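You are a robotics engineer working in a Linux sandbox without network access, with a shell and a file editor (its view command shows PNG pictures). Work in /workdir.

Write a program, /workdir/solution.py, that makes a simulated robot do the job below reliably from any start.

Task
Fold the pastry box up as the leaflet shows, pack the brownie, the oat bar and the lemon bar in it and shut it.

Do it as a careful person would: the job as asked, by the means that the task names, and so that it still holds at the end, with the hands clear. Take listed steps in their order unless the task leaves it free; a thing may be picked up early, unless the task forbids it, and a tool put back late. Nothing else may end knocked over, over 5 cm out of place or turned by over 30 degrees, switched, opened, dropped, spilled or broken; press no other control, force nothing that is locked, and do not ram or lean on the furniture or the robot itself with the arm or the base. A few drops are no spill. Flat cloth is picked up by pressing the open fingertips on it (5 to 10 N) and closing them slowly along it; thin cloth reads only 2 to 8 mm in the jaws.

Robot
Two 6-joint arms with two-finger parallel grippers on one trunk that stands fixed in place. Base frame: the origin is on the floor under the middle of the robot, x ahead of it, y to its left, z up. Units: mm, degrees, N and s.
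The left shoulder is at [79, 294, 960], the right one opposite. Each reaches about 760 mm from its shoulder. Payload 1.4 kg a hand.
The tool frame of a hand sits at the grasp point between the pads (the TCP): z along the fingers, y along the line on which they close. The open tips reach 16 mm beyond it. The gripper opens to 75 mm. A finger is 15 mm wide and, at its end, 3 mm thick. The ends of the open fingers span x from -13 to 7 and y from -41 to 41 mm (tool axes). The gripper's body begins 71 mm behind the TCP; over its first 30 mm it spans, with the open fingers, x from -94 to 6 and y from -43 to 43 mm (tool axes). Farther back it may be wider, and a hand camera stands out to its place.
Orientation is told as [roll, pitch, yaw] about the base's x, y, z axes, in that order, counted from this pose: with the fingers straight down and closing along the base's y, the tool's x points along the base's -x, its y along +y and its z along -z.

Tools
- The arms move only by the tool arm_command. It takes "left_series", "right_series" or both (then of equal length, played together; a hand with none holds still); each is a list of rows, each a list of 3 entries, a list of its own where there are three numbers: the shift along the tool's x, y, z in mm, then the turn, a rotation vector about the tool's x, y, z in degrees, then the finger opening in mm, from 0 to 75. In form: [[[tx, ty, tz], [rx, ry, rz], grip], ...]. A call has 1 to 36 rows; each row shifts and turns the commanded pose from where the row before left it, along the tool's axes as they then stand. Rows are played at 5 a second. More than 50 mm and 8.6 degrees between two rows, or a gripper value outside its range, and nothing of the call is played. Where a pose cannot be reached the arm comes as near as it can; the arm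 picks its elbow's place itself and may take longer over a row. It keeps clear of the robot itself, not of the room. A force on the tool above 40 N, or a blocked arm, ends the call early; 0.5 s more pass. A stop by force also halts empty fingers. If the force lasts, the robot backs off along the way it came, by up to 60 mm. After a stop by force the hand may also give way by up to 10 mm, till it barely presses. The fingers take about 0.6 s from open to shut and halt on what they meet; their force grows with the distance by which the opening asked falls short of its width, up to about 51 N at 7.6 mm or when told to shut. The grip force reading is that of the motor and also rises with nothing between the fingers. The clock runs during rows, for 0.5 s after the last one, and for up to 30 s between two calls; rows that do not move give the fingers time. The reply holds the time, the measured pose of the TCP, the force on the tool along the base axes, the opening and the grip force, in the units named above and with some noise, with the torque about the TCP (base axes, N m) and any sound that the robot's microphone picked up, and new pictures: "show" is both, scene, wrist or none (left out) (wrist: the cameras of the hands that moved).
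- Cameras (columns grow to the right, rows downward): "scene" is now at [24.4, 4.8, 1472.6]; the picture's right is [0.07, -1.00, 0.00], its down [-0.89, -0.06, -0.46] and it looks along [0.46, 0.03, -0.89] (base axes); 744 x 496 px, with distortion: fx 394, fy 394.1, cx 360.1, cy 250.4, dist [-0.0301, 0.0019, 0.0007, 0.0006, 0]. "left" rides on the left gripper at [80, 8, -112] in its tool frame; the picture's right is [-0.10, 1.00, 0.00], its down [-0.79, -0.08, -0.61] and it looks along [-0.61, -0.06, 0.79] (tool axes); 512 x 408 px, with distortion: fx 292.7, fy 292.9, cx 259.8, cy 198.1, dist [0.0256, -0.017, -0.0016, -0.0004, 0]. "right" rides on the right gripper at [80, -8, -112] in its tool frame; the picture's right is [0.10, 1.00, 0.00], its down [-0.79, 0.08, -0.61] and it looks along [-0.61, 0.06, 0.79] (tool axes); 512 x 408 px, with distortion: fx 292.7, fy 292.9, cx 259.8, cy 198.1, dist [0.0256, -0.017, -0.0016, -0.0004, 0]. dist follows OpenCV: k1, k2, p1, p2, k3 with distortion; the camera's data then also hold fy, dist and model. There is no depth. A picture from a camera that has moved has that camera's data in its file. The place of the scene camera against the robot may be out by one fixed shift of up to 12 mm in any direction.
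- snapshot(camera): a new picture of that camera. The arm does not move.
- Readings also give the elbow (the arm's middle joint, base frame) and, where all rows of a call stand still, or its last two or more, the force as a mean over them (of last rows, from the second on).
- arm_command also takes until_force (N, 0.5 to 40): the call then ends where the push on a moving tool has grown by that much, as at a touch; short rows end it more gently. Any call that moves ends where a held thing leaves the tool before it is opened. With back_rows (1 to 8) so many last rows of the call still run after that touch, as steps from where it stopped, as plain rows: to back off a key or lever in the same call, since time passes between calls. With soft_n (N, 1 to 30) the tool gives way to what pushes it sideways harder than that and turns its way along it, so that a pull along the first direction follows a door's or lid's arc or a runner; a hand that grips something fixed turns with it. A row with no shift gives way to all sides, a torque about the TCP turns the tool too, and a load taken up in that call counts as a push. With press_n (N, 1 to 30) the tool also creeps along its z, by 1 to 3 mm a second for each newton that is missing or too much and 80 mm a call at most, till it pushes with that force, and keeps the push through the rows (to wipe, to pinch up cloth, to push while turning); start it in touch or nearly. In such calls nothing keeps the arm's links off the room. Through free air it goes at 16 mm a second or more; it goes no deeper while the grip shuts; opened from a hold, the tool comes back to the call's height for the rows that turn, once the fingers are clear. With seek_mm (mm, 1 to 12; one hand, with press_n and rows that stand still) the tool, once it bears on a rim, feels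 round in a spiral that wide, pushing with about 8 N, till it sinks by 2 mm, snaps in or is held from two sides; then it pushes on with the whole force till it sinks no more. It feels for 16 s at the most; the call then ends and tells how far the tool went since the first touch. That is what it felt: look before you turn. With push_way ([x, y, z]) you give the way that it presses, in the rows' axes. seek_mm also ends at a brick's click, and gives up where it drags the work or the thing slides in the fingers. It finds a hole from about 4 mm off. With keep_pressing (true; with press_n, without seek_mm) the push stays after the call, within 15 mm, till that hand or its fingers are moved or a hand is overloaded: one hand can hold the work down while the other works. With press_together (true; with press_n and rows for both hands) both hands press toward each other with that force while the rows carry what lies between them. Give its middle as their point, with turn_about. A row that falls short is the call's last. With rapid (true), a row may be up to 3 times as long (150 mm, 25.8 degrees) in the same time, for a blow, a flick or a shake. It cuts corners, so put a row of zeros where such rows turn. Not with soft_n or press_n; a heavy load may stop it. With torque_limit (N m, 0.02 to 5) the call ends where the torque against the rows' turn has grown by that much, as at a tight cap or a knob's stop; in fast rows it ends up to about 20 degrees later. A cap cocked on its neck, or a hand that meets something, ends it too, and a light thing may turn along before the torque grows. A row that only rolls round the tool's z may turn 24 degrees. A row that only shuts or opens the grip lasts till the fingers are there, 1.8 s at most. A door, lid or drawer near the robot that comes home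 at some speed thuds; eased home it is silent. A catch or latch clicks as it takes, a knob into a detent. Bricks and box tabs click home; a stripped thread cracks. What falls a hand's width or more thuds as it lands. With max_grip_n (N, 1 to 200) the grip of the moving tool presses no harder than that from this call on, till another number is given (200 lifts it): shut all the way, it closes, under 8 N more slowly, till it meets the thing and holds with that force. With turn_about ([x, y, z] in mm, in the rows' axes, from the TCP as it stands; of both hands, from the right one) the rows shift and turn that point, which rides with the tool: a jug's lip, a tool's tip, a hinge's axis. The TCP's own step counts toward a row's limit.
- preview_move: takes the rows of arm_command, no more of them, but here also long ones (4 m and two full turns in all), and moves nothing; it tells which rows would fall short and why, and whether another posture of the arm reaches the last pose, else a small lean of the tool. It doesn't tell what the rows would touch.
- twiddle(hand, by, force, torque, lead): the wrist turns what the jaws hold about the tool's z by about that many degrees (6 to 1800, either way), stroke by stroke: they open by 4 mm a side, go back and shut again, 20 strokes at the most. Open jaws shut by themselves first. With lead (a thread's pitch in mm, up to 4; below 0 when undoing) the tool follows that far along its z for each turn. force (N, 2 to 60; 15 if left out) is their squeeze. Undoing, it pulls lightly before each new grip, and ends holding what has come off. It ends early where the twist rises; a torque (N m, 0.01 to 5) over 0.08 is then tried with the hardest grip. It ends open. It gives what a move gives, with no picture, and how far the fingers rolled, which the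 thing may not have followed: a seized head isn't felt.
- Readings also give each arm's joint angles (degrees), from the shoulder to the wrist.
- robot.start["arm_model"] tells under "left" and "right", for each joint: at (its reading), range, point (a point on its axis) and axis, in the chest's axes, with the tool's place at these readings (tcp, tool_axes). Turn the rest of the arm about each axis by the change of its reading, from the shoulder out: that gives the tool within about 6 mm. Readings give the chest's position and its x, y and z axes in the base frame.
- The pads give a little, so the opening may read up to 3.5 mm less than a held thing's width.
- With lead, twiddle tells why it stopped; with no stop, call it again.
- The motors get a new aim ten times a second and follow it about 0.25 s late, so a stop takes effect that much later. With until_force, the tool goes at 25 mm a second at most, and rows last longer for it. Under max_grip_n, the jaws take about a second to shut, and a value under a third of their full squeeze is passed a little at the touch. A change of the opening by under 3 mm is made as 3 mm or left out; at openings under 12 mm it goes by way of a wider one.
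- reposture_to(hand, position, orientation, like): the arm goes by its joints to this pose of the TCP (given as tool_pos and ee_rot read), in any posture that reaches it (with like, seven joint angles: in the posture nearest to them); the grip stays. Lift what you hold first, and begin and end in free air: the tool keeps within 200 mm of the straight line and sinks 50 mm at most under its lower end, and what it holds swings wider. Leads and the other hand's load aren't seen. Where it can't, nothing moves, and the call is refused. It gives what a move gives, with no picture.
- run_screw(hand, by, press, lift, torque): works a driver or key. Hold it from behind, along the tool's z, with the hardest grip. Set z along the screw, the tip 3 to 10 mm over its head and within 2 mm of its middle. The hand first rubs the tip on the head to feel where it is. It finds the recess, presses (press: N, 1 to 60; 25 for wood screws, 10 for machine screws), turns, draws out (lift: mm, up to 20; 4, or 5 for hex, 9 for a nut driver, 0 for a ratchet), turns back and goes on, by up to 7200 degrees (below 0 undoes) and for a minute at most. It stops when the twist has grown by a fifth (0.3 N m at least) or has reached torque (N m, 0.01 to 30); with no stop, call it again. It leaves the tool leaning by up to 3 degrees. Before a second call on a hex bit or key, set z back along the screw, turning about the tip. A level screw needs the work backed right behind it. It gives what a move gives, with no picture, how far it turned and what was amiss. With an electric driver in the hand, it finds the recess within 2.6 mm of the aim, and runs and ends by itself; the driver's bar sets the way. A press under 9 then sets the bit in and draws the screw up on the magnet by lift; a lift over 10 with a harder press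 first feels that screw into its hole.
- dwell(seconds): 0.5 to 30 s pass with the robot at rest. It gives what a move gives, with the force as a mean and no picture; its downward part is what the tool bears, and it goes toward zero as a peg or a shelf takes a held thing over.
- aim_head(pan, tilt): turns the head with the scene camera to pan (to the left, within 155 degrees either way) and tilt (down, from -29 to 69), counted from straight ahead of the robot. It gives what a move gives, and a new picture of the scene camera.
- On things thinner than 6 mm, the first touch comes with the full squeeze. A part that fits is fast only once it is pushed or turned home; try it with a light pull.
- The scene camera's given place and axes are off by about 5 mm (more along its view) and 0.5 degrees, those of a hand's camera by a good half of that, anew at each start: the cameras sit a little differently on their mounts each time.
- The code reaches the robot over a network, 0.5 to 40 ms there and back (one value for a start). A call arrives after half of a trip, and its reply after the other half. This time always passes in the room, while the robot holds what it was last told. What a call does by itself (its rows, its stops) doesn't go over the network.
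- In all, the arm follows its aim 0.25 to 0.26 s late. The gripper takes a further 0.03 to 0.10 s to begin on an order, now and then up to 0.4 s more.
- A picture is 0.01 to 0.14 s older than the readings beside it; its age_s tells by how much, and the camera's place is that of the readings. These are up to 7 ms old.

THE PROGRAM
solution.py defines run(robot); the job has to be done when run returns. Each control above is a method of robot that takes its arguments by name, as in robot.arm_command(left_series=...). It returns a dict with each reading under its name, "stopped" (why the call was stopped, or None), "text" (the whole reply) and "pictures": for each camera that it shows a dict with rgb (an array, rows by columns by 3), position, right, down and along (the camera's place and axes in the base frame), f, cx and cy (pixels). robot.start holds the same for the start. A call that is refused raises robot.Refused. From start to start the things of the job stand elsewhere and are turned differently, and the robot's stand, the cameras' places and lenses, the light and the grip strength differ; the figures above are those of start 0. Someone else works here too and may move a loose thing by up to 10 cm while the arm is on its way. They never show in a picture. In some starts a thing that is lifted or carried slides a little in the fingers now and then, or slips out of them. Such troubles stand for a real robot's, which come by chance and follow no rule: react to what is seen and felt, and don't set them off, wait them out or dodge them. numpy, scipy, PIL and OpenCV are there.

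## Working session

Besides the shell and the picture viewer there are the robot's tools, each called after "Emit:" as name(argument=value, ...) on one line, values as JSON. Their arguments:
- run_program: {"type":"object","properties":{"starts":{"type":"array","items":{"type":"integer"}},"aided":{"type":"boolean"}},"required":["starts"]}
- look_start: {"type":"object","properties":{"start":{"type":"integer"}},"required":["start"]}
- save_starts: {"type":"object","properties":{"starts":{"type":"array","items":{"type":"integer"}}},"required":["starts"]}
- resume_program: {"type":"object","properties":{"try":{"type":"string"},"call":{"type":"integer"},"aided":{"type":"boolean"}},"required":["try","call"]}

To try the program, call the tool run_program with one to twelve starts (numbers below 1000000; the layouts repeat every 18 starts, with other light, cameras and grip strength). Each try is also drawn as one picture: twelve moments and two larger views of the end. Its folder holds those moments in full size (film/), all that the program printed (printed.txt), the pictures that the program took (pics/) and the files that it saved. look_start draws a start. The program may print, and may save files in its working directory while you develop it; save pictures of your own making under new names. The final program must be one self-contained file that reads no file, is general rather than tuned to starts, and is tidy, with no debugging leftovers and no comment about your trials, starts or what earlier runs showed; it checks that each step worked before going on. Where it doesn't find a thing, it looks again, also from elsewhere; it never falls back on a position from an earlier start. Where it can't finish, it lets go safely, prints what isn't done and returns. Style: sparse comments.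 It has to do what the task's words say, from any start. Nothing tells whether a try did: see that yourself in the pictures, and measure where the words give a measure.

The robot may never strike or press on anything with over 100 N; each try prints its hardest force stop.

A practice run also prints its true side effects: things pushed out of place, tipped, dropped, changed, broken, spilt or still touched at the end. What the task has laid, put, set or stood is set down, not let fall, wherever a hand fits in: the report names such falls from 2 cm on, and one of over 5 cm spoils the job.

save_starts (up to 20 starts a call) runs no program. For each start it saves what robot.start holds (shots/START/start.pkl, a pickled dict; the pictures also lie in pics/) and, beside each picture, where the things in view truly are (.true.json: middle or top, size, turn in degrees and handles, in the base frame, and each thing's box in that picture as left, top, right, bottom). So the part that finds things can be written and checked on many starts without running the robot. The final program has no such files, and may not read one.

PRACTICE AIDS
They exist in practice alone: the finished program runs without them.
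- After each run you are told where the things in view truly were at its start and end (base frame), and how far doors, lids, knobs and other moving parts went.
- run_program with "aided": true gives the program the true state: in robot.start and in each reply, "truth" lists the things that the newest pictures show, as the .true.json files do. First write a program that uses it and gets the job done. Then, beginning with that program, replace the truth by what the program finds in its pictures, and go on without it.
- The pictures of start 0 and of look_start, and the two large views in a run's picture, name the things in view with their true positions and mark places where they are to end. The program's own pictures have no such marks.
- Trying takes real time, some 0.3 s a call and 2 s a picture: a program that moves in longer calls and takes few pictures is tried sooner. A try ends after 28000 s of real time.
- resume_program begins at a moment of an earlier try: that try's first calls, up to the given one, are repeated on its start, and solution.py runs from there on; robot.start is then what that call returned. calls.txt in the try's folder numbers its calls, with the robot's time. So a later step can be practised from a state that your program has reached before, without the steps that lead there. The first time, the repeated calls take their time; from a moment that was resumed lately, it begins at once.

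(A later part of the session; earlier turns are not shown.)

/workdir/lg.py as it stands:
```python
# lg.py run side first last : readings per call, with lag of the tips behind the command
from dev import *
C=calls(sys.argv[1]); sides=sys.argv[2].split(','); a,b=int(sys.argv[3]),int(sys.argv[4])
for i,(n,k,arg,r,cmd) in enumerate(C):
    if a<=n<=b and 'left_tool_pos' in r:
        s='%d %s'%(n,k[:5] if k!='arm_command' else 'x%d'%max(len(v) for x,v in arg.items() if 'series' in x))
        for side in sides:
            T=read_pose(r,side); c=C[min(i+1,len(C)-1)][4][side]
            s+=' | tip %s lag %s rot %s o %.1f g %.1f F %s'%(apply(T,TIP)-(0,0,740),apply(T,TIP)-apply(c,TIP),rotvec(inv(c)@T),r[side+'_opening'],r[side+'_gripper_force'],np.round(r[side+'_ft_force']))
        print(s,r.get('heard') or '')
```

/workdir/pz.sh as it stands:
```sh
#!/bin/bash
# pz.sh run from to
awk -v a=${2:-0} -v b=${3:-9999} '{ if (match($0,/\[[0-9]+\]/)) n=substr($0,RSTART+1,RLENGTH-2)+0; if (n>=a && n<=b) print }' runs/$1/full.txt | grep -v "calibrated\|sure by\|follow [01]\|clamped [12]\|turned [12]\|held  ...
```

```bash
cd /workdir; cat tips.py; ls runs/111_start321/ck04*; python3 tips.py 111_start321 ck0479 right 481 488; grep -n "^\[4[789]" runs/111_start321/full.txt | cut -c1-170; for r in runs/11[01]_start*; do grep -A8 "Lift front" $r/full.txt | grep "squeezed\|aim" | tr '\n' ' '; grep -B12 "Lift front" $r/full.txt | grep observe | tail -1 | cut -c1-45 | tr '\n' ' '; grep -o "inner [0-9]*>[0-9]* ([0-9]*)" $r/full.txt | head -3 | tr '\n' ' '; echo $r; done
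```

```text
# tips.py run ck side a b: both fingertips in the box frame
from dev import *
run,ck,side,a,b=sys.argv[1:6]
d=pickle.load(open('runs/%s/ck%04d.pkl'%(run,int(ck)),'rb'))[1]; h=d['hands'][side]
for n,k,arg,r,cmd in calls(run):
    if int(a)<=n<=int(b) and 'left_tool_pos' in r and k!='snapshot':
        T=inv(d['box'])@h.true(read_pose(r,side)); o=r[side+'_opening']
        print(n,*[apply(T,TIP+Y*s*o/2) for s in (1,-1)],'o %.1f g %.1f'%(o,r[side+'_gripper_force']),np.round(d['box'][:3,:3].T@r[side+'_ft_force']),r.get('heard') or '')
runs/111_start321/ck0409.pkl
runs/111_start321/ck0458.pkl
runs/111_start321/ck0479.pkl
runs/111_start321/ck0493.pkl
102:[479] observe (325.5 -175.3 0 y2.8) 341/539 near back ear 86>86 (85) near side 86>86 (88) err [-6.5  0.7 -0.2]
103:[479] Lift front wall right [0. 1. 0.] 25.0
104:[486] squeezed 20.5
106:[488] TROUBLE stopped in row 1 (right hand): the force on the tool passed its limit at 52 N (the readings are from after the stop); the commanded pose is now the meas
107:[493] observe (322.4 -160.5 0 y2.8) 244/394 front 0>1 (1) top 0>6 (1) inner 36>39 (42) err [-6.6  0.5 -0.2]
108:[493] Lift front wall right [0. 1. 0.] 25.0
runs/110_start199
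[649] squeezed 6.3 [642] observe (370.5 70.7 0 y13.2) 255/346 fa inner 10>10 (10) inner 36>37 (38) runs/110_start201
[660] squeezed 4.4 [653] observe (348.1 21.0 0 y26.9) 435/490 ne inner 10>10 (11) inner 36>36 (37) runs/110_start203
inner 10>10 (11) inner 36>36 (39) runs/110_start204
[522] aim [ 1.5 -2.1] 32 [ 1.5 -2.1] 32 [525] squeezed 4.8 [518] observe (360.1 -34.9 0 y12.1) 496/523 n inner 10>10 (12) inner 36>36 (40) runs/110_start206
inner 10>10 (11) inner 36>36 (33) runs/110_start207
[504] squeezed 22.4 [497] observe (360.3 -9.7 0 y14.3) 499/519 ne inner 18>19 (16) inner 35>35 (37) runs/110_start208
[601] aim [ 1. -4.] 31 [ 1. -4.] 31 [606] squeezed 3.6 [597] observe (422.8 -15.7 0 y26.7) 409/461 f inner 10>10 (11) inner 36>36 (33) runs/110_start209
[499] squeezed 23.2 [492] observe (359.7 -3.6 0 y21.9) 479/527 ne inner 18>18 (14) inner 35>35 (36) runs/110_start210
[554] squeezed 6.2 [547] observe (334.7 9.4 0 y25.8) 429/491 nea inner 10>10 (11) inner 36>36 (36) runs/110_start212
[633] squeezed 3.6 [624] observe (414.7 58.2 0 y11.4) 465/581 ne inner 10>11 (11) inner 36>36 (34) runs/110_start214
[514] squeezed 5.3 [507] observe (375.1 -69.7 0 y15.9) 497/516 n inner 10>10 (12) inner 36>36 (40) runs/110_start215
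[636] squeezed 5.1 [629] observe (369.4 27.7 0 y18.2) 473/516 ne inner 10>10 (11) inner 14>9 (8) inner 24>24 (24) runs/111_start306
[555] squeezed 23.3 [548] observe (374.1 -112.0 0 y13.1) 540/559  inner 10>10 (11) inner 36>36 (36) runs/111_start307
[717] squeezed 5.2 [710] observe (341.1 105.1 0 y18.7) 243/312 f inner 0>0 (0) inner 10>10 (10) inner 10>9 (7) runs/111_start308
[617] squeezed 8.6 [610] observe (326.9 57.8 0 y26.3) 326/453 ne inner 10>11 (12) inner 25>25 (28) runs/111_start310
[643] squeezed 6.5 [636] observe (394.4 1.9 0 y14.7) 407/420 far inner 10>10 (11) inner 36>36 (38) runs/111_start312
[488] squeezed 5.5 [481] observe (386.8 -118.0 0 y17.7) 442/531  inner 10>10 (11) inner 36>36 (39) runs/111_start313
[620] squeezed 3.4 [613] observe (347.8 25.1 0 y28.0) 373/497 ne inner 10>10 (11) inner 36>36 (38) runs/111_start315
[488] squeezed 27.0 [481] observe (342.7 1.5 0 y18.9) 468/498 nea inner 18>14 (14) inner 32>32 (35) runs/111_start316
[641] squeezed 4.3 [634] observe (333.8 19.9 0 y20.5) 432/492 ne inner 10>10 (11) inner 36>36 (30) runs/111_start319
[486] squeezed 20.5 [500] squeezed 16.3 [511] aim [-0.8  2.9] 26 [-0.8  2.9] 26 [514] squeezed 31.9 [507] observe (319.6 -142.7 0 y3.3) 260/390 f inner 10>10 (11) inner 36>36 (37) inner 36>39 (42) runs/111_start321
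[605] squeezed 5.0 [598] observe (413.7 82.9 0 y17.3) 461/555 ne inner 10>10 (12) inner 20>19 (16) inner 36>36 (37) runs/111_start322
[659] squeezed 2.9 [650] observe (381.0 46.4 0 y14.6) 350/357 fa inner 10>10 (11) inner 36>36 (35) runs/111_start330Traceback (most recent call last):
  File "/workdir/tips.py", line 4, in <module>
    d=pickle.load(open('runs/%s/ck%04d.pkl'%(run,int(ck)),'rb'))[1]; h=d['hands'][side]
                                                 ~~~^^^^
ValueError: invalid literal for int() with base 10: 'ck0479'
```

```bash
cd /workdir; python3 tips.py 111_start321 479 right 481 488; python3 tips.py 111_start321 493 right 497 502;  python3 tips.py 111_start321 507 right 511 516; echo; for x in "111_start316 481 488" "111_start307 548 555" "110_start208 497 504" "110_start210 492 499" "111_start313 481 488" "111_start315 613 620" "111_start310 610 617" "111_start312 636 643"; do set -- $x; s=$(grep "Lift front" runs/$1/full.txt | head -1 | awk '{print $5}'); echo $1 $(grep "Lift front" runs/$1/full.txt | head -1); python3 tips.py $1 $2 $s $(($3-2)) $(($3+1)); done; sed -n 1,75p src/c_box.py
```

```text
481 [   1.1 -153.4   55.6] [   0.8 -208.1   55.3] o 54.7 g 0.1 [ 0. -0.  0.] 
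484 [   2.  -153.1    3.7] [   1.8 -207.8    3.5] o 54.7 g 0.1 [ 0. -0.  3.] 
485 [   1.4 -153.8    2.1] [   1.1 -208.5    1.9] o 54.7 g 0.1 [ 1. -2. 21.] 
486 [  -4.7 -161.5   10.1] [  -4.8 -182.    11.6] o 20.5 g 26.9 [-5. -7. 35.] 
487 [  -6.8 -162.1   15.9] [  -6.9 -168.2   16.1] o 6.1 g 2.1 [-2.  1.  2.] 
488 [  -6.6 -163.    16.5] [  -6.6 -165.3   16.6] o 2.3 g 51.2 [1. 1. 1.] 
498 [   0.2 -154.     5.8] [   0.1 -206.7   12.8] o 53.2 g 0.0 [-0.  0.  1.] 
499 [   0.1 -154.1    3.1] [  -0.2 -206.5    9.8] o 52.8 g 0.0 [ 3. -1. 18.] 
500 [  -6.1 -160.    12.3] [  -6.1 -176.    15.2] o 16.3 g 25.1 [-2. -0. 37.] 
501 [  -4.8 -160.7   15. ] [  -4.8 -163.    15.3] o 2.3 g 52.7 [2. 1. 0.] 
502 [  -3.9 -160.3   14.8] [  -3.9 -162.6   15.1] o 2.3 g 53.2 [0. 0. 1.] 
512 [   1.2 -156.6    7.7] [   1.3 -209.6   28.7] o 57.0 g 0.1 [0. 0. 1.] 
513 [   1.2 -154.9    3.8] [   1.1 -207.7   24.1] o 56.6 g 0.0 [ 1. -0. 14.] 
514 [  -1.6 -162.    13.1] [  -1.4 -190.4   27.5] o 31.9 g 27.4 [ 1. -1. 28.] 
515 [  -5.7 -173.8   24.7] [  -5.7 -176.5   26. ] o 3.0 g 9.5 [-2. -0.  3.] 
516 [  -5.5 -173.8   25. ] [  -5.5 -176.2   26.3] o 2.7 g 8.4 [ 2.  1. -0.] 

111_start316 [481] Lift front wall right [0. 1. 0.] 23.7
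486 [  -0.  -156.1    5. ] [   0. -213.    5.] o 56.9 g 0.0 [ 1. -1.  3.] 
487 [  -0.8 -156.9    2.5] [  -0.8 -213.6    2.7] o 56.7 g 0.0 [ 3. -1. 23.] 
488 [  -1.9 -160.8   10.7] [  -2.  -187.7   12.8] o 27.0 g 21.8 [-3. -7. 28.] 
489 [  -2.9 -156.9    8.2] [  -2.9 -159.1    8.2] o 2.2 g 49.8 [ 3. -0. 23.] 
111_start307 [548] Lift front wall right [0. 1. 0.] 25.0
553 [  -0.2 -156.6    4.6] [  -0.1 -211.6    4.6] o 55.0 g 0.0 [-1. -0. -0.] 
554 [  -0.9 -156.9    2. ] [  -0.8 -211.7    2.1] o 54.8 g 0.0 [ 4. -1. 19.] 
555 [  -3.4 -162.5   10.9] [  -3.5 -185.8   12.5] o 23.3 g 24.7 [-5. -7. 27.] 
556 [  -3.5 -156.1    5.4] [  -3.5 -158.3    5.3] o 2.2 g 50.1 [-3.  0. 13.] 
110_start208 [497] Lift front wall right [0. 1. 0.] 23.2
502 [  -1.1 -154.8    4.9] [  -1.  -210.9    4.6] o 56.1 g 0.0 [ 0. -1.  2.] 
503 [  -2.  -154.9    2.7] [  -1.8 -211.     2.8] o 56.1 g 0.1 [ 1. -1. 19.] 
504 [  -4.8 -161.5   11.5] [  -4.8 -183.9   13. ] o 22.4 g 22.7 [-2. -6. 29.] 
505 [  -3.4 -156.4    6.7] [  -3.4 -158.4    6.7] o 2.0 g 49.8 [-3. -1. 17.] 
110_start210 [492] Lift front wall right [0. 1. 0.] 22.5
497 [  -0.7 -156.2    4.4] [  -0.6 -211.6    4.6] o 55.4 g 0.1 [-0. -0.  0.] 
498 [  -1.4 -156.3    1.5] [  -1.3 -211.5    2. ] o 55.2 g 0.0 [ 2. -2. 18.] 
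499 [  -3.7 -161.1   10.4] [  -3.7 -184.2   11.8] o 23.2 g 21.1 [-0. -5. 27.] 
500 [  -3.8 -158.4    8.6] [  -3.8 -160.4    8.6] o 2.0 g 58.8 [-3.  2. 22.] 
111_start313 [481] Lift front wall right [0. 1. 0.] 24.0
486 [   1.1 -155.3    4.5] [   1.1 -210.7    4.6] o 55.4 g 0.2 [1. 0. 5.] 
487 [   0.4 -156.5    2. ] [   0.3 -211.9    2.1] o 55.4 g 0.0 [-0.  0. 19.] 
488 [   0.7 -155.     3.1] [   0.7 -160.5    3.1] o 5.5 g 12.1 [ 0.  0. 12.] 
489 [   0.7 -155.     3.1] [   0.7 -160.5    3.1] o 5.5 g 12.0 [ 0. -0. 14.] 
111_start315 [613] Lift front wall right [0. 1. 0.] 24.5
618 [   2.6 -157.7    4. ] [   2.2 -212.8    4. ] o 55.1 g 0.1 [ 4. -0.  6.] 
619 [   1.5 -157.8    1.2] [   1.2 -212.9    1.4] o 55.1 g 0.0 [-0. -1. 23.] 
620 [   2.  -157.7    2.8] [   2.  -161.1    2.7] o 3.4 g 2.2 [ 0. -1. 15.] 
621 [   1.9 -157.8    2.8] [   1.9 -161.2    2.7] o 3.4 g 2.8 [-0. -1. 16.] 
111_start310 [610] Lift front wall right [-20. 1. 0.] 16.3
615 [  21.4 -156.3    5.5] [  21.7 -213.     5.5] o 56.7 g 0.1 [4. 0. 5.] 
616 [  20.2 -156.6    2.6] [  20.5 -213.3    2.6] o 56.7 g 0.1 [-0. -1. 19.] 
617 [  20.3 -155.3    4.3] [  20.2 -163.9    4.3] o 8.6 g 1.1 [ 5. -0. 12.] 
618 [  20.  -157.8    4.2] [  20.  -160.2    4.1] o 2.4 g 59.9 [ 1. -1. 12.] 
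111_start312 [636] Lift front wall right [0. 1. 0.] 4.1
641 [   0.3 -155.3    6.1] [   0.4 -210.2    6.1] o 54.9 g 0.0 [-1.  1.  2.] 
642 [  -0.4 -155.9    2.6] [  -0.4 -210.8    2.8] o 54.9 g 0.1 [ 2. -0. 20.] 
643 [  -0.6 -155.     4.1] [  -0.6 -161.5    4.1] o 6.5 g 1.8 [-2. -1. 12.] 
644 [  -0.6 -155.1    4.5] [  -0.7 -159.8    4.5] o 4.7 g 10.3 [ 3. -1. 11.] 
# ---------------------------------------------------------------- the box
# The box frame stands on the table under the base's middle, with y toward the lid.

def mirrored(half):
    return half + [(-x, y) for x, y in half[::-1]]


class Panel:
    """A panel in its own frame: x along its crease, y out over it, z = 0 in the middle of the card."""

    def __init__(self, parent, at, facing, outline):
        self.parent = parent
        self.seat = move(*at, 0 if parent else CARD / 2) @ turn(Z, facing)
        outline = np.array(outline, np.float32)
        if cv2.contourArea(outline, oriented=True) < 0:
            outline = outline[::-1].copy()
        self.outline = np.c_[outline, np.zeros(len(outline))]
        self.low, self.high = self.outline.min(0) - Z * CARD / 2, self.outline.max(0) + Z * CARD / 2
        self.reach = self.high[1]
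        hull = cv2.convexHull(outline)[:, 0].astype(float)
        self.normals = unit(np.roll(hull, -1, 0) - hull)[:, ::-1] * (1, -1)
        self.limits = (hull * self.normals).sum(1)

    def holds(self, P):
        return (P[..., :2] @ self.normals.T <= self.limits).all(-1)


def all_panels():
    panels = {
        'base': Panel(None, (0, 0), 0, mirrored([(91.3, -96.7), (91.3, 96.7)])),
        'front': Panel('base', (0, -96.7), 180, mirrored([(92.8, 0), (92.8, 55.3)])),
        'top': Panel('front', (0, 55.3), 0, mirrored([(88.5, 0), (88.5, 6.5)])),
        'inner': Panel('top', (0, 6.5), 0, mirrored([(88.5, 0), (85.7, 53.5), (70, 53.5), (68, 56.5), (36, 56.5), (34, 53.5)])),
        'back': Panel('base', (0, 96.7), 0, mirrored([(91.5, 0), (91.5, 55.2)])),
        'lid': Panel('back', (0, 55.2), 0, mirrored([(86.8, 0), (86.8, 182.1)])),
        'flap': Panel('lid', (0, 182.1), 0, mirrored([(82.8, 0), (71.2, 47.6)]))}
    for name, s in (('near', -1), ('far', 1)):
        panels[name + ' side'] = Panel('base', (s * 91.3, 0), -90 * s, mirrored([(93.5, 0), (93.5, 55.3)]))
        for ear, t, end in (('front', s, 59.9), ('back', -s, 58.2)):
            corners = [(3.2, 0), (53.3, 0), (53.3, 38.5), (44, end), (3.2, end)]
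            panels[f'{name} {ear} ear'] = Panel(name + ' side', (t * 93.5, 0), -90 * t, [(-t * x, y) for x, y in corners])
        corners = [(3.1, 0), (8.4, 11.8), (18.3, 24), (35.5, 36.2), (57.6, 47.4), (158.1, 47.4), (176.5, 0)]
        panels[name + ' wing'] = Panel('lid', (s * 86.8, 0), -90 * s, [(-s * x, y) for x, y in corners])
    return panels


PANELS = all_panels()
NAMES = list(PANELS)


def tipped(tilt):
    """The tray tipped over its front edge."""
    return move(0, -98.2, 0) @ turn(X, tilt) @ move(0, 98.2, 0)


def unfold(angles):
    """Each panel's pose in the box frame."""
    poses = {None: tipped(angles.get('tilt', 0))}
    for name, panel in PANELS.items():
        poses[name] = poses[panel.parent] @ panel.seat @ turn(X, angles.get(name, 0))
    del poses[None]
    return poses


SIDES = ('far side', 'near side')
EARS = ('far front ear', 'near front ear', 'far back ear', 'near back ear')
FRONT_PANELS = ('front', 'top', 'inner', *EARS[:2])
WALLS = FRONT_PANELS + SIDES + EARS[2:]
WINGS = ('near wing', 'far wing')
LID_PANELS = ('back', 'lid', 'flap', *WINGS)


def locked(angles):
    return angles.get('top', 0) == 90
```

```bash
cd /workdir; cat src/k_lid.py
```

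```text
# ---------------------------------------------------------------- the lid

PUSHERS = combinations((0, 40, -40), (1, -1), (0, 12, -12, 24, -24, 36, -36, 48, -48))


def pusher(option, shape, lean, r, off=0):
    """Shut fingers against the lid's outside, r from its hinge, coming from behind."""
    along, flip, skew = option
    return jaws(origin(unfold(shape)['lid'] @ move(along, r, -CARD / 2 - off)), -lean, 0, flip, skew)


class Raise(Step):
    """Tips the tray so that a finger gets under the lid, and stands the back wall and the lid up."""
    name, guesses = 'back wall', ({'back': 0, 'lid': 0}, {'back': 0, 'lid': 24})
    # Tilt, then the back wall and the lid as the finger would have them, and its lean.
    KEYS = np.array([(45, -22, -14, 66), (45, -8, -4, 66), (20, 22, 6, 66), (0, 52, 13, 63), (0, 90, 24, 55), (0, 28, 5, 60)])

    def __init__(self, angles):
        self.after, self.r = {**angles, 'back': 37, 'lid': max(angles.get('lid', 0), 8)}, 152 if angles.get('flap', 0) > 25 else 200
        self.tipped = {**angles, 'tilt': 45, 'back': angles.get('back', 0) - 9, 'lid': angles.get('lid', 0) - 5}
        tilt, back, lid, lean = np.insert(self.KEYS, 2, self.KEYS[1:3].mean(0), 0)[[0, 0, 2, 3, 4, 5, 6]].T
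        poses = back_off(pusher(PUSHERS.T[..., None], {'tilt': tilt, 'back': back, 'lid': lid}, lean, self.r), (30, 0, 0, 0, 0, 0, 12))
        shape = {**angles, 'tilt': tilt, 'back': np.r_[[self.tipped['back']] * 2, back[2:6], 37],
                 'lid': np.r_[[self.tipped['lid']] * 2, lid[2:6], 8]}
        self.helper = WallGrip(shape)
        self.sketch(PUSHERS, abs(PUSHERS[:, 0]) / 20 + abs(PUSHERS[:, 2]) / 6, poses, [0] * 7, shape, LID_PANELS)

    def do(self, job, side, *option):
        other = OTHER[side]
        grip = inv(job.box) @ job.hands[other].aim

        def pose(tilt, back, lid, lean):
            return job.box @ pusher(option, {'tilt': tilt, 'back': back, 'lid': lid}, lean, self.r)

        job.stand_aside(side, card=apply(job.box, self.swept))
        job.go(other, job.box @ tipped(np.linspace(0, 45, 18)) @ grip)
        job.angles = self.tipped
        job.approach(side, pose(*self.KEYS[0]), 0, check=False)
        keys = through(self.KEYS[:5], (5, 12, 10, 14))
        job.play({side: pose(*keys), other: job.box @ tipped(keys[0]) @ grip})
        job.angles = self.after
        job.wait(8)
        job.go(side, pose(*through(self.KEYS[[4, 3, 5]], 8)))
        job.withdraw(side, 12)
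        return {'back': 6, 'lid': 4}

    def review(self, angles):
        if angles['back'] < 20 and angles['lid'] > 14:
            angles.update(dict.fromkeys(EARS[2:], 79))
        return angles['back'] >= 20


class Wing(Step):
    """Takes a wing of the raised lid by its faces, from the lid's end, and turns it in."""

    def __init__(self, angles, name):
        self.name, self.before, self.start = name, dict(angles), angles.get(name, 0)
        self.after = {**angles, name: 88}
        self.helper = WallGrip({**angles, 'tilt': vec(0, 24, 12)})
        options = combinations((0, 12, 24), (0, 12, -12, 24), (160, 156))
        tilt, skew, top = options.T[..., None]
        turned = self.start + (top - self.start) * (0, 0, 0.5, 1)
        self.sketch(options, tilt / 6 + abs(skew) / 4 + (160 - top), back_off(self.pose(tilt, skew, turned), (55, 0, 0, 0)), (60, 60, 3, 3),
                    {**angles, name: turned, 'tilt': tilt, 'flap': angles.get('flap', 0) - vec(0, 0, 0, 35)}, [name, 'lid', 'flap'])

    def pose(self, tilt, skew, angle):
        s = outward(self.name)
        return unfold({**self.before, 'tilt': tilt, self.name: angle})[self.name] @ by_faces(144 * s, 32, 90 + 90 * s, s, skew)

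    def do(self, job, side, tilt, skew, top):
        other = OTHER[side]
        angles = np.linspace(self.start, top, int((top - self.start) / 5) + 2)
        path = job.box @ self.pose(tilt, skew, angles)
        tipping = job.box @ tipped(np.linspace(0, tilt, 10)) @ inv(job.box) @ job.hands[other].aim
        job.go(other, tipping)
        job.angles['tilt'] = tilt
        job.approach(side, path[0], 60, 55, check=False)
        bend(job, side, path, self.name)
        job.angles[self.name] = max(kept(top) - 5, self.start)
        job.go(side, path[angles > kept(top) - 6][::-1])
        job.set_grip(side, 30)
        job.withdraw(side, 55)
        job.go(other, tipping[::-1])
        del job.angles['tilt']
        return {self.name: 6, 'back': 4}


class Flap(Step):
    """Takes the flap by its faces and bends it over, letting the lid down as far as the arm needs.

    It is left springy: its push against the front wall is what keeps the lid shut.
    """
    name, TOP = 'flap', 134

    def __init__(self, angles):
        self.before, self.start = dict(angles), angles.get('flap', 0)
        self.helper, self.after = WallGrip(self.before), {**angles, 'flap': kept(self.TOP), 'back': 4, 'lid': 3}
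        options = combinations((0, 30, -30), (1, -1), (0, 12, -12, 24, -24), (0, 0.3, 0.6))
        along, flip, skew, share = options.T[..., None]
        turned = vec(self.start, self.start, max(self.start, 60), self.TOP, kept(self.TOP))
        shape = self.folds(turned, share)
        self.sketch(options, abs(along) / 20 + abs(skew) / 4 + 4 * share, back_off(self.pose(along, flip, skew, shape), (60, 0, 0, 0, 50)),
                    (60, 60, 3, 3, 30), shape, ['flap'])

    def folds(self, angle, share):
        left = 1 - (1 - share) * np.minimum((angle - self.start) / 60, 1)
        return {**self.before, 'flap': angle, 'back': left * self.before['back'], 'lid': left * self.before['lid']}

    def pose(self, along, flip, skew, shape):
        return unfold(shape)['flap'] @ by_faces(along, 15, -90, flip, skew)

    def do(self, job, side, along, flip, skew, share):
        angles = np.linspace(self.start, self.TOP, 36)
        path = job.box @ self.pose(along, flip, skew, self.folds(angles, share))
        job.approach(side, path[0], 60, 60)
        bend(job, side, path, 'flap', -Z * np.maximum(angles[:, None] - 70, 0) / 30)
        job.go(side, path[angles > kept(self.TOP) - 3][::-1])
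        job.angles = {**self.after, 'back': 5 + share * self.before['back']}
        job.set_grip(side, 30)
        job.withdraw(side, 50)
        return {'back': 8, 'flap': 6}


class Tucker:
    """A helper that holds the front wall down with a fingertip, and then pushes the flap in behind it."""
    opening, touch = 0, ('flap', 'front', 'top', 'inner')
    options = combinations((0, 30, -30), (1, -1), (0, 15, -15, 30, -30))
    cost = abs(options[:, 0]) / 15 + abs(options[:, 2]) / 6

    def __init__(self, shape):
        self.shape, self.option = shape, None

    @staticmethod
    def on_wall(option):
        along, flip, skew = option
        return FRONT @ jaws(vec(along, 92.5, 57), -32, 0, flip, skew)

    @staticmethod
    def on_flap(option, lid, flap):
        along, flip, skew = option
        P = origin(unfold({'back': 90, 'lid': lid, 'flap': flap})['flap'] @ move(-along, np.interp(lid, (70, 78), (35, 28)), -CARD))
        return FRONT @ jaws(apply(FRONT, P), -45, 0, flip, skew)

    def round_to_flap(self, option, flap):
        return move(0, vec(-32, -12, 0, 0), vec(-8, 0, 0, 0)) @ self.on_flap(option, 55, flap - 29)

    def poses(self, side, boxes):
        option = self.options.T[..., None]
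        return boxes[:, None, None] @ join(back_off(self.on_wall(option), (25, 0, 0)), self.on_flap(option, vec(65), vec(46)),
                                           back_off(self.on_flap(option, 78, vec(105, 105)), (0, 50)))

    def take(self, job, side, option):
        self.option = self.options[option]
        T = job.box @ self.on_wall(self.option)
        job.approach(side, T, 0, 25)
        job.go(side, T, force=ramp(-6 * Z, 4, 1))


class Close(Step):
    """Pushes the lid over from behind while the helper tucks the flap in, and presses it down."""
    name, bearing, pushed, pressed = 'lid', vec(0, -30, 0), False, False
    guesses = [{'back': back, 'lid': lid} for back, lid in ((88, 90), (86, 68), (82, 32), (42, 45), (40, 20))]

    def __init__(self, angles):
        back, lid = angles['back'], angles['lid']
        self.after = {**angles, 'back': 90, 'lid': 90, 'flap': 85}
        # The back wall, the lid, and the finger's lean, distance from the hinge and distance off the lid.
        self.keys = np.array([(back, lid, 66, 150, 18), (max(back, 60), max(lid, 15), 66, 150, 0), (90, max(lid, 30), 55, 140, 0),
                              (90, 55, 48, 130, 0), (90, 65, 45, 130, 0), (90, 78, 45, 130, 0), (90, 90, 35, 130, 0)])
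        keys = self.keys[[0, 0, 2, 4, 5, 6]].T
        shape = {**angles, 'back': keys[0], 'lid': keys[1]}
        self.helper = Tucker(shape)
        self.sketch(PUSHERS, abs(PUSHERS[:, 0]) / 15 + abs(PUSHERS[:, 2]) / 6, back_off(self.pose(PUSHERS.T[..., None], *keys), (38, 0, 0, 0, 0, 0)),
                    [0] * 6, shape, LID_PANELS)

    def pose(self, option, back, lid, lean, r, off=0):
        return pusher(option, {'back': back, 'lid': lid}, lean, r, off)

    def do(self, job, side, *option):
        other, tucker = OTHER[side], self.helper

        def pose(*keys):
            return job.box @ self.pose(option, *keys)

        def tucking(lid, flap):
            return job.box @ tucker.on_flap(tucker.option, lid, flap)

        job.approach(side, pose(*self.keys[0]), 0, 38, check=False)
        job.go(side, pose(*through(self.keys[:4], 10)))
        self.pushed = True
        if not job.has_come_to({'back': 90, 'lid': 55}, {'lid': 3, 'flap': 3}):
            raise Failed('the lid is jammed')
        wall, flap = tucker.on_wall(tucker.option), job.angles['flap']
        job.go(other, job.box @ join(move(0, vec(0, 0, -15), vec(0, 3, 8)) @ wall, tucker.round_to_flap(tucker.option, flap)))
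        lid, flap = through([(55, flap - 29), (64, flap - 19), (65, flap), (68, 105), (78, 105)], (6, 5, 10, 10))
        job.play({side: pose(90, lid, np.interp(lid, (55, 64), (48, 45)), 130), other: tucking(lid, flap)})
        job.go(other, back_off(tucking(78, 105), (4, 8)))
        job.withdraw(other, 45)
        for keys in np.array_split(through(self.keys[5:], 14), 3, axis=1):
            job.go(side, pose(*keys))
            lag = (origin(job.pose(side)) - origin(job.hands[side].aim))[2]
            job.note('closing', keys[1, -1], lag)
            if lag > 6:
                break
        else:
            job.go(side, pose(*self.keys[-1]), force=ramp(-10 * Z, 4))
            job.wait(3)
            job.angles, self.pressed = self.after, True
        job.go(side, up(np.arange(0, 60, 3)) @ job.hands[side].true(read_pose(job.reading, side)))
        job.withdraw(side, 20)
        job.wait(5)
        return {'lid': 6, 'back': 4} if self.pressed else {'lid': 12, 'back': 6, 'flap': 6}

    def review(self, angles):
        if self.pushed and angles['lid'] < 40:
            angles.update(dict.fromkeys(WINGS, 69))
        if self.pressed and min(angles['back'], angles['lid']) > 80:
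            angles.update(back=90, lid=90)
        return shut(angles)


def remaining(angles, shift=0):
    """The leaflet's steps that are still to be done; shift changes the order among like ones."""
    steps = []

    def due(name, least):
        return angles.get(name, 0) < least

    def add(kind, *name):
        nonlocal angles
        if kind in (Wing, Flap, Close) and angles.get('back', 0) < 22:
            add(Raise)
        if kind is not Seat and angles.get('grips', 0) >= (1 if kind is Close else 3):
            add(Seat)
        steps.append(kind(angles, *name))
        angles = steps[-1].after

    def rolled(names):
        return names[shift % len(names):] + names[:shift % len(names)]

    if not locked(angles):
        for name in rolled(SIDES):
            if due(name, 27):
                add(Pinch, name)
            if due(name, 72):
                add(Fold, name)
        if due('inner', 31) and due('front', 20):
            add(Pinch, 'inner')
        for name in rolled(EARS):
            if due(name, 80):
                add(Ear, name)
        if due('front', 20):
            add(Lift)
        add(Lock)
    for name in rolled(EARS[2:]):
        if due(name, 80):
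            add(Ear, name)
    for name in rolled(WINGS):
        if due(name, 70):
            add(Wing, name)
    if due('flap', 45):
        add(Flap)
    if not shut(angles):
        add(Close)
    return steps
```

```bash
cd /workdir; ./pz.sh 111_start308 750 900 170 | head -44; python3 lg.py 111_start308 left,right 862 880 | cut -c1-230
```

```text
[752] pressed (20, 6) 9.5 
[753] pressed (28, 19) 19 
[754] pressed (20, 6) 9.0 
 [755] heard click, click
[755] pressed (29, 14) 15 click, click
[756] pressed (0, 24) 22 click, click
[762] obs (344 106 y17) 431/450
[762] Seat front wall left [ 0. -90. 0.] 25
[768] seated 6.6 20
[773] obs (345 106 y17) 451/479
[773] place 1 6 14 7 (376 67 y11)
[773] drag right 13 13 (376 67 y11)
[778] wall 8.7
[784] obs (373 75 y11) 402/406
[784] Raise back wall left [ 40. -1. -36.] 14
[787] aim [-1.4 2.6] 201 [-1.4 2.6] 191
[789] wall 8.7
[806] obs (376 73 y10) 428/535 back 37>38 (38) lid 8>8 (8)
[806] place 1 6 22 34 (453 189 y40)
[806] drag left 44 44 (453 189 y40)
[812] wall 8.7
[820] obs (450 186 y39) 405/458 back 38>32 (34) lid 8>9 (7)
[820] Seat front wall left [ 0. -90. 0.] 13
[823] aim [0. 6.5] 91 [-0. 0.6] 1
[825] seated 8.2 26
[830] obs (451 185 y39) 476/566 back 32>31 (34) lid 9>10 (7)
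[830] Wing nwing left [ 24. 12. 160.] 13
[835] wall 8.7
[854] obs (453 185 y38) 697/735 back 31>33 (35) lid 10>11 (8) nwing 89>89 (92)
[854] place 1 5 11 9 (383 65 y30)
[854] drag left 30 30 (383 65 y30)
[858] aim [0. 7.7] 37 [0. 0.] 0
[860] wall 8.7
[866] obs (392 68 y30) 460/490 back 33>32 (34) lid 11>11 (7)
[866] Wing fwing left [ 24. 0. 156.] 7.1
[869] aim [-1. 3.2] 121 [-1.1 3.2] 93
[871] wall 8.7
[875] clamped 0.0
[875] TROUBLE missed the fwing
[885] obs (394 66 y30) 376/426 back 32>25 (12) lid 11>-9 (5) fwing 0>-6 (0) flap 0>-8 (-0)
 off: {'back': '25/12', 'lid': '-9/5'}
[885] place 0 5 25 518 (415 91 y23)
[885] TROUBLE found no place to fold the fwing
[886] obs (394 66 y30) 375/427 back 25>23 (12) lid -9>-7 (5)
862 x3 | tip [445.9 -37.1  24.5] lag [ 1.9  0.7 -4.1] rot [-0.2 -0.   0.3] o 25.8 g 0.1 F [ 0. -0.  0.] | tip [ 287.8 -115.9  188.6] lag [-1.8 -1.  -2. ] rot [-0.1  0.2  0. ] o 0.0 g 41.6 F [0. 2. 0.] 
863 x5 | tip [444.9 -36.6  68.9] lag [ 0.9  1.2 -4.8] rot [-0.3  0.   0.4] o 25.8 g 0.1 F [-3.  3. -0.] | tip [ 287.8 -115.9  188.6] lag [-1.8 -1.  -2. ] rot [-0.1  0.2  0. ] o 0.0 g 41.8 F [1. 0. 0.] 
864 x3 | tip [445.7 -37.   70.4] lag [ 1.6  0.8 -3.3] rot [-0.2 -0.  -0. ] o 0.0 g 41.9 F [1. 0. 0.] | tip [ 287.8 -115.9  188.6] lag [-1.8 -1.  -2. ] rot [-0.1  0.2  0. ] o 0.0 g 41.5 F [1. 1. 0.] 
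865 x18 | tip [356.6 299.7 187. ] lag [ 0.4 -1.1 -3.7] rot [-0.4  0.2  0. ] o 0.0 g 41.9 F [-2.  0. -0.] | tip [ 287.8 -115.9  188.6] lag [-1.8 -1.  -2. ] rot [-0.1  0.2  0. ] o 0.0 g 41.4 F [-0.  0. -0.] 
867 x10 | tip [356.8 299.6 187.1] lag [ 0.6 -1.2 -3.6] rot [-0.4  0.2  0. ] o 0.0 g 41.1 F [-1.  0. -0.] | tip [402.2 -35.4  65.2] lag [-2.6  0.6 -0.3] rot [-0.2  0.  -0.3] o 30.0 g 0.1 F [-2. -1.  1.] 
870 x8 | tip [356.8 299.6 187.1] lag [ 0.6 -1.2 -3.6] rot [-0.4  0.2  0. ] o 0.0 g 41.6 F [-0. -0. -0.] | tip [425.4 -27.6  24.4] lag [-0.8 -0.8 -1.7] rot [0.1 0.  0.2] o 30.0 g 0.0 F [-1. -0.  1.] 
871 x4 | tip [356.8 299.6 187.1] lag [ 0.6 -1.2 -3.6] rot [-0.4  0.2  0. ] o 0.0 g 41.8 F [-2.  1.  0.] | tip [425.2 -27.1  23.9] lag [-1.1 -0.3 -2.2] rot [0.1 0.1 0.2] o 8.7 g 54.4 F [-1. -2.  1.] 
872 x10 | tip [356.9 299.6 187.2] lag [ 0.7 -1.2 -3.5] rot [-0.4  0.2  0. ] o 0.0 g 41.8 F [ 0. -0.  0.] | tip [431.6 -40.3  23.4] lag [-1.  -2.  -1.9] rot [ 1.1  0.2 -0.7] o 8.7 g 53.9 F [-2. -0.  1.] 
873 x26 | tip [411.3 295.7 308. ] lag [ 0.5 -0.7 -1.9] rot [-0.4 -0.   0.2] o 59.9 g 0.0 F [-2.  0. -2.] | tip [431.8 -40.2  23.4] lag [-0.8 -1.8 -1.9] rot [ 1.   0.2 -0.7] o 8.7 g 53.6 F [-1.  0.  0.] 
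874 x8 | tip [424.2 274.9 258.2] lag [ 1.7 -1.4 -2.1] rot [-0.4  0.1  0.4] o 59.9 g 0.0 F [-0.  0. -1.] | tip [431.8 -40.1  23.4] lag [-0.8 -1.7 -1.9] rot [ 1.   0.2 -0.7] o 8.7 g 53.9 F [-1. -1.  1.] 
875 x4 | tip [424.5 274.8 258.2] lag [ 2.  -1.5 -2.1] rot [-0.4  0.1  0. ] o 0.0 g 41.4 F [ 0.  1. -0.] | tip [431.9 -40.1  23.4] lag [-0.7 -1.7 -1.9] rot [ 1.   0.2 -0.7] o 8.7 g 54.1 F [-0. -1.  1.] 
876 x1 | tip [426.1 273.6 257.1] lag [ 1.6 -1.2 -1.1] rot [ 0.1 -0.2 -0. ] o 0.0 g 41.2 F [-1.  0.  0.] | tip [431.9 -40.1  23.4] lag [-0.7 -1.7 -1.9] rot [ 1.   0.2 -0.7] o 8.7 g 53.7 F [-1. -1.  0.] 
877 x4 | tip [426.1 273.5 257.1] lag [ 1.6 -1.3 -1.1] rot [ 0.1 -0.2 -0. ] o 0.0 g 41.3 F [-0.  0. -0.] | tip [431.9 -40.   23.4] lag [-0.7 -1.6 -1.9] rot [ 1.   0.1 -0.8] o 8.7 g 53.4 F [-1. -1.  1.] 
878 x6 | tip [416.  294.8 306.1] lag [ 3.   0.3 -1.9] rot [-0.3 -0.1  0.2] o 0.0 g 41.5 F [-2. -2. -2.] | tip [431.9 -40.   23.4] lag [-0.7 -1.6 -1.9] rot [ 1.   0.1 -0.8] o 8.7 g 53.8 F [-1. -1.  1.] 
879 x9 | tip [416.  294.9 306.1] lag [ 3.   0.4 -1.9] rot [-0.3 -0.2  0.2] o 0.0 g 41.7 F [-3. -1. -2.] | tip [425.1 -26.8  24.5] lag [-1.1 -0.1 -1.6] rot [0.3 0.2 0. ] o 8.7 g 54.5 F [-1. -2.  1.] 
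880 x4 | tip [416.1 294.8 306.2] lag [ 3.1  0.3 -1.8] rot [-0.3 -0.2  0.2] o 0.0 g 41.5 F [-2. -0. -2.] | tip [425.2 -26.6  24.6] lag [-1.   0.2 -1.5] rot [0.2 0.  0.1] o 35.7 g 0.0 F [1. 0. 0.] 
```

```bash
cd /workdir; ./pz.sh 111_start322 640 1100 170 | grep -v "\] \(close\|gripped\)" | head -100
```

```text
[640] pressed (20, 6) 9.2 
 [641] heard click, click
[641] pressed (29, 14) 14 click, click
[642] pressed (0, 24) 23 click, click
[648] obs (416 81 y16) 505/517
[648] Seat front wall left [ 0. -90. 0.] 25
[654] seated 9.7 28
[659] obs (416 80 y16) 505/545
[659] Raise back wall left [ 0. -1. -24.] 25
[662] aim [-1.1 -3.2] 72 [-0.3 -2.7] 62
[664] wall 8.7
[679] obs (417 80 y16) 456/579 back 37>36 (38) lid 8>11 (9)
[679] place 6 6 20 4 (488 89 y40)
[679] drag right 25 25 (488 89 y40)
[684] wall 8.7
[691] obs (487 89 y40) 460/484 back 36>35 (35) lid 11>8 (8)
[691] Wing nwing left [ 12. 0. 160.] 25
[694] aim [ 0.3 -3.2] 83 [ 1.3 -1.1] 56
[696] wall 8.7
[715] obs (488 88 y40) 738/758 back 35>34 (36) lid 8>9 (8) nwing 89>88 (91)
[715] Seat front wall right [ 0. 90. -12.] 25
[720] seated 11 44
[725] obs (490 87 y40) 585/676 back 34>36 (36) lid 9>6 (8)
[725] Wing fwing left [ 12. 0. 156.] 15
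[730] wall 8.7
[747] obs (494 84 y40) 800/834 back 36>34 (34) lid 6>7 (8) fwing 86>87 (88)
[747] Flap flap left [ 30. -1. -24. 0.3] 11
[750] aim [-1.1 -2.5] 118 [-1.1 -2.5] 118
[752] wall 8.7
[772] obs (494 82 y41) 585/606 back 15>9 (5) flap 77>78 (75)
[772] Raise back wall left [ 0. -1. 0.] 9.4
[777] wall 8.7
[793] obs (498 79 y40) 605/665 back 37>38 (39) lid 8>10 (9)
[793] Seat front wall right [ 0. 90. -12.] 25
[796] aim [-0.6 -2.5] 133 [-0.6 -2.6] 127
[798] seated 14 45
[803] obs (499 79 y40) 697/705 back 38>37 (38) lid 10>11 (9)
[803] carry oat bar right (559 -183 y-88) (498 29 3 y40) [-2.6 0. 4.5] 24
[816] obs (499 79 y40) 543/546 back 37>36 (38) lid 11>12 (9)
[816] carry brownie left (147 608 y73) (440 98 3 y-139) [-0. -6.8 4.5] 12
[831] obs (499 79 y40) 543/546 back 36>35 (38) lid 12>13 (9)
[831] carry lemon bar right (642 -80 y13) (504 136 3 y40) [0.5 0. 4.5] 33
[844] obs (499 79 y40) 542/545 back 35>37 (38) lid 13>10 (9)
[844] Close lid left [ 0. -1. 0.] 5.4
[847] aim [-1.3 -3. ] 104 [-1.3 -3. ] 104
[853] hold on 2.0 0.3 {lid=54 flap=75} 383 394
[853] TROUBLE the right hand cannot reach that far
[860] obs (500 81 y41) 357/373 back 37>79 (84) lid 10>45 (40) flap 78>70 (75) nwing 88>88 (90) fwing 87>87 (88)
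[860] Close lid left [ 0. -1. 0.] 5.7
[863] sure 0.2 0.2 182 357
[864] aim [-0.8 -3.2] 88 [-0.8 -3.2] 88
[870] hold on 0.3 0.2 {lid=55 flap=70} 300 393
[870] TROUBLE the right hand cannot reach that far
[878] obs (499 81 y41) 436/469 back 79>32 (35) lid 45>32 (29) flap 70>70 (75) nwing 88>88 (91) fwing 87>85 (92)
 off: {'nwing': '69/91', 'fwing': '69/92'}
[878] Wing nwing left [ 0. 0. 160.] 13
[884] wall 8.7
[888] clamped 0.0
[888] TROUBLE missed the nwing
[896] obs (500 81 y41) 479/515 back 32>26 (35) lid 32>27 (27) nwing 69>69 (91) flap 70>80 (79)
 off: {'back': '26/35', 'nwing': '69/91', 'fwing': '69/91'}
[896] Wing nwing left [ 0. 0. 160.] 22
[902] wall 8.7
[906] clamped 0.0
[906] TROUBLE missed the nwing
[914] obs (501 79 y41) 468/504 back 26>19 (35) lid 27>26 (27) nwing 69>69 (91) flap 80>79 (79)
 off: {'back': '19/35', 'nwing': '69/91', 'fwing': '69/91'}
[914] place 4 4 23 7 (473 95 y42)
[914] drag right 8 8 (473 95 y42)
[920] wall 8.7
[927] obs (481 91 y42) 508/552
 off: {'nwing': '69/90', 'fwing': '69/91'}
[927] Raise back wall left [ 0. -1. 0.] 24
[932] wall 8.7
[948] obs (486 88 y41) 602/725 back 37>34 (32) lid 26>26 (29)
[948] gone oat bar (493 20 3 y30) 0.5 0.9
[948] gone brownie (439 98 3 y-129) -0.0 1.0
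[948] gone lemon bar (502 154 3 y28) -0.1 1.0
[948] cake oat bar (501 16 y39) 0.6 0.9 true [492. 15.] 42
[948] cake brownie (467 64 y42) 0.6 1.0 true [466. 59.] -48
[948] cake lemon bar (556 78 y-13) 0.5 1.0 true [553. 78.] -176
 off: {'nwing': '69/90', 'fwing': '69/91'}
[948] Wing nwing left [ 0. 0. 160.] 21
[953] wall 8.7
[957] clamped 0.0
[957] TROUBLE missed the nwing
[965] obs (487 87 y41) 469/507 back 34>26 (23) lid 26>23 (27) nwing 69>65 (90) flap 79>81 (79)
[965] gone oat bar (497 21 3 y38) 0.5 0.9
[965] gone brownie (433 94 3 y-149) 0.0 1.0
[965] gone lemon bar (498 153 3 y28) -0.1 1.0
[965] cake oat bar (501 17 y50) 0.6 0.9 true [492. 16.] 44
[965] cake brownie (465 63 y-42) 0.6 1.0 true [463. 59.] -45
[965] cake lemon bar (554 80 y-8.2) 0.5 1.0 true [554. 77.] -176
 off: {'nwing': '65/90', 'fwing': '69/91'}
[965] Wing nwing left [ 0. 0. 160.] 23
[971] wall 8.7
[975] clamped 0.0
[975] TROUBLE missed the nwing
[983] obs (489 85 y41) 470/506 back 26>19 (23) lid 23>25 (26) nwing 65>56 (90) flap 81>80 (79)
[983] gone oat bar (500 22 3 y40) 0.5 0.9
```

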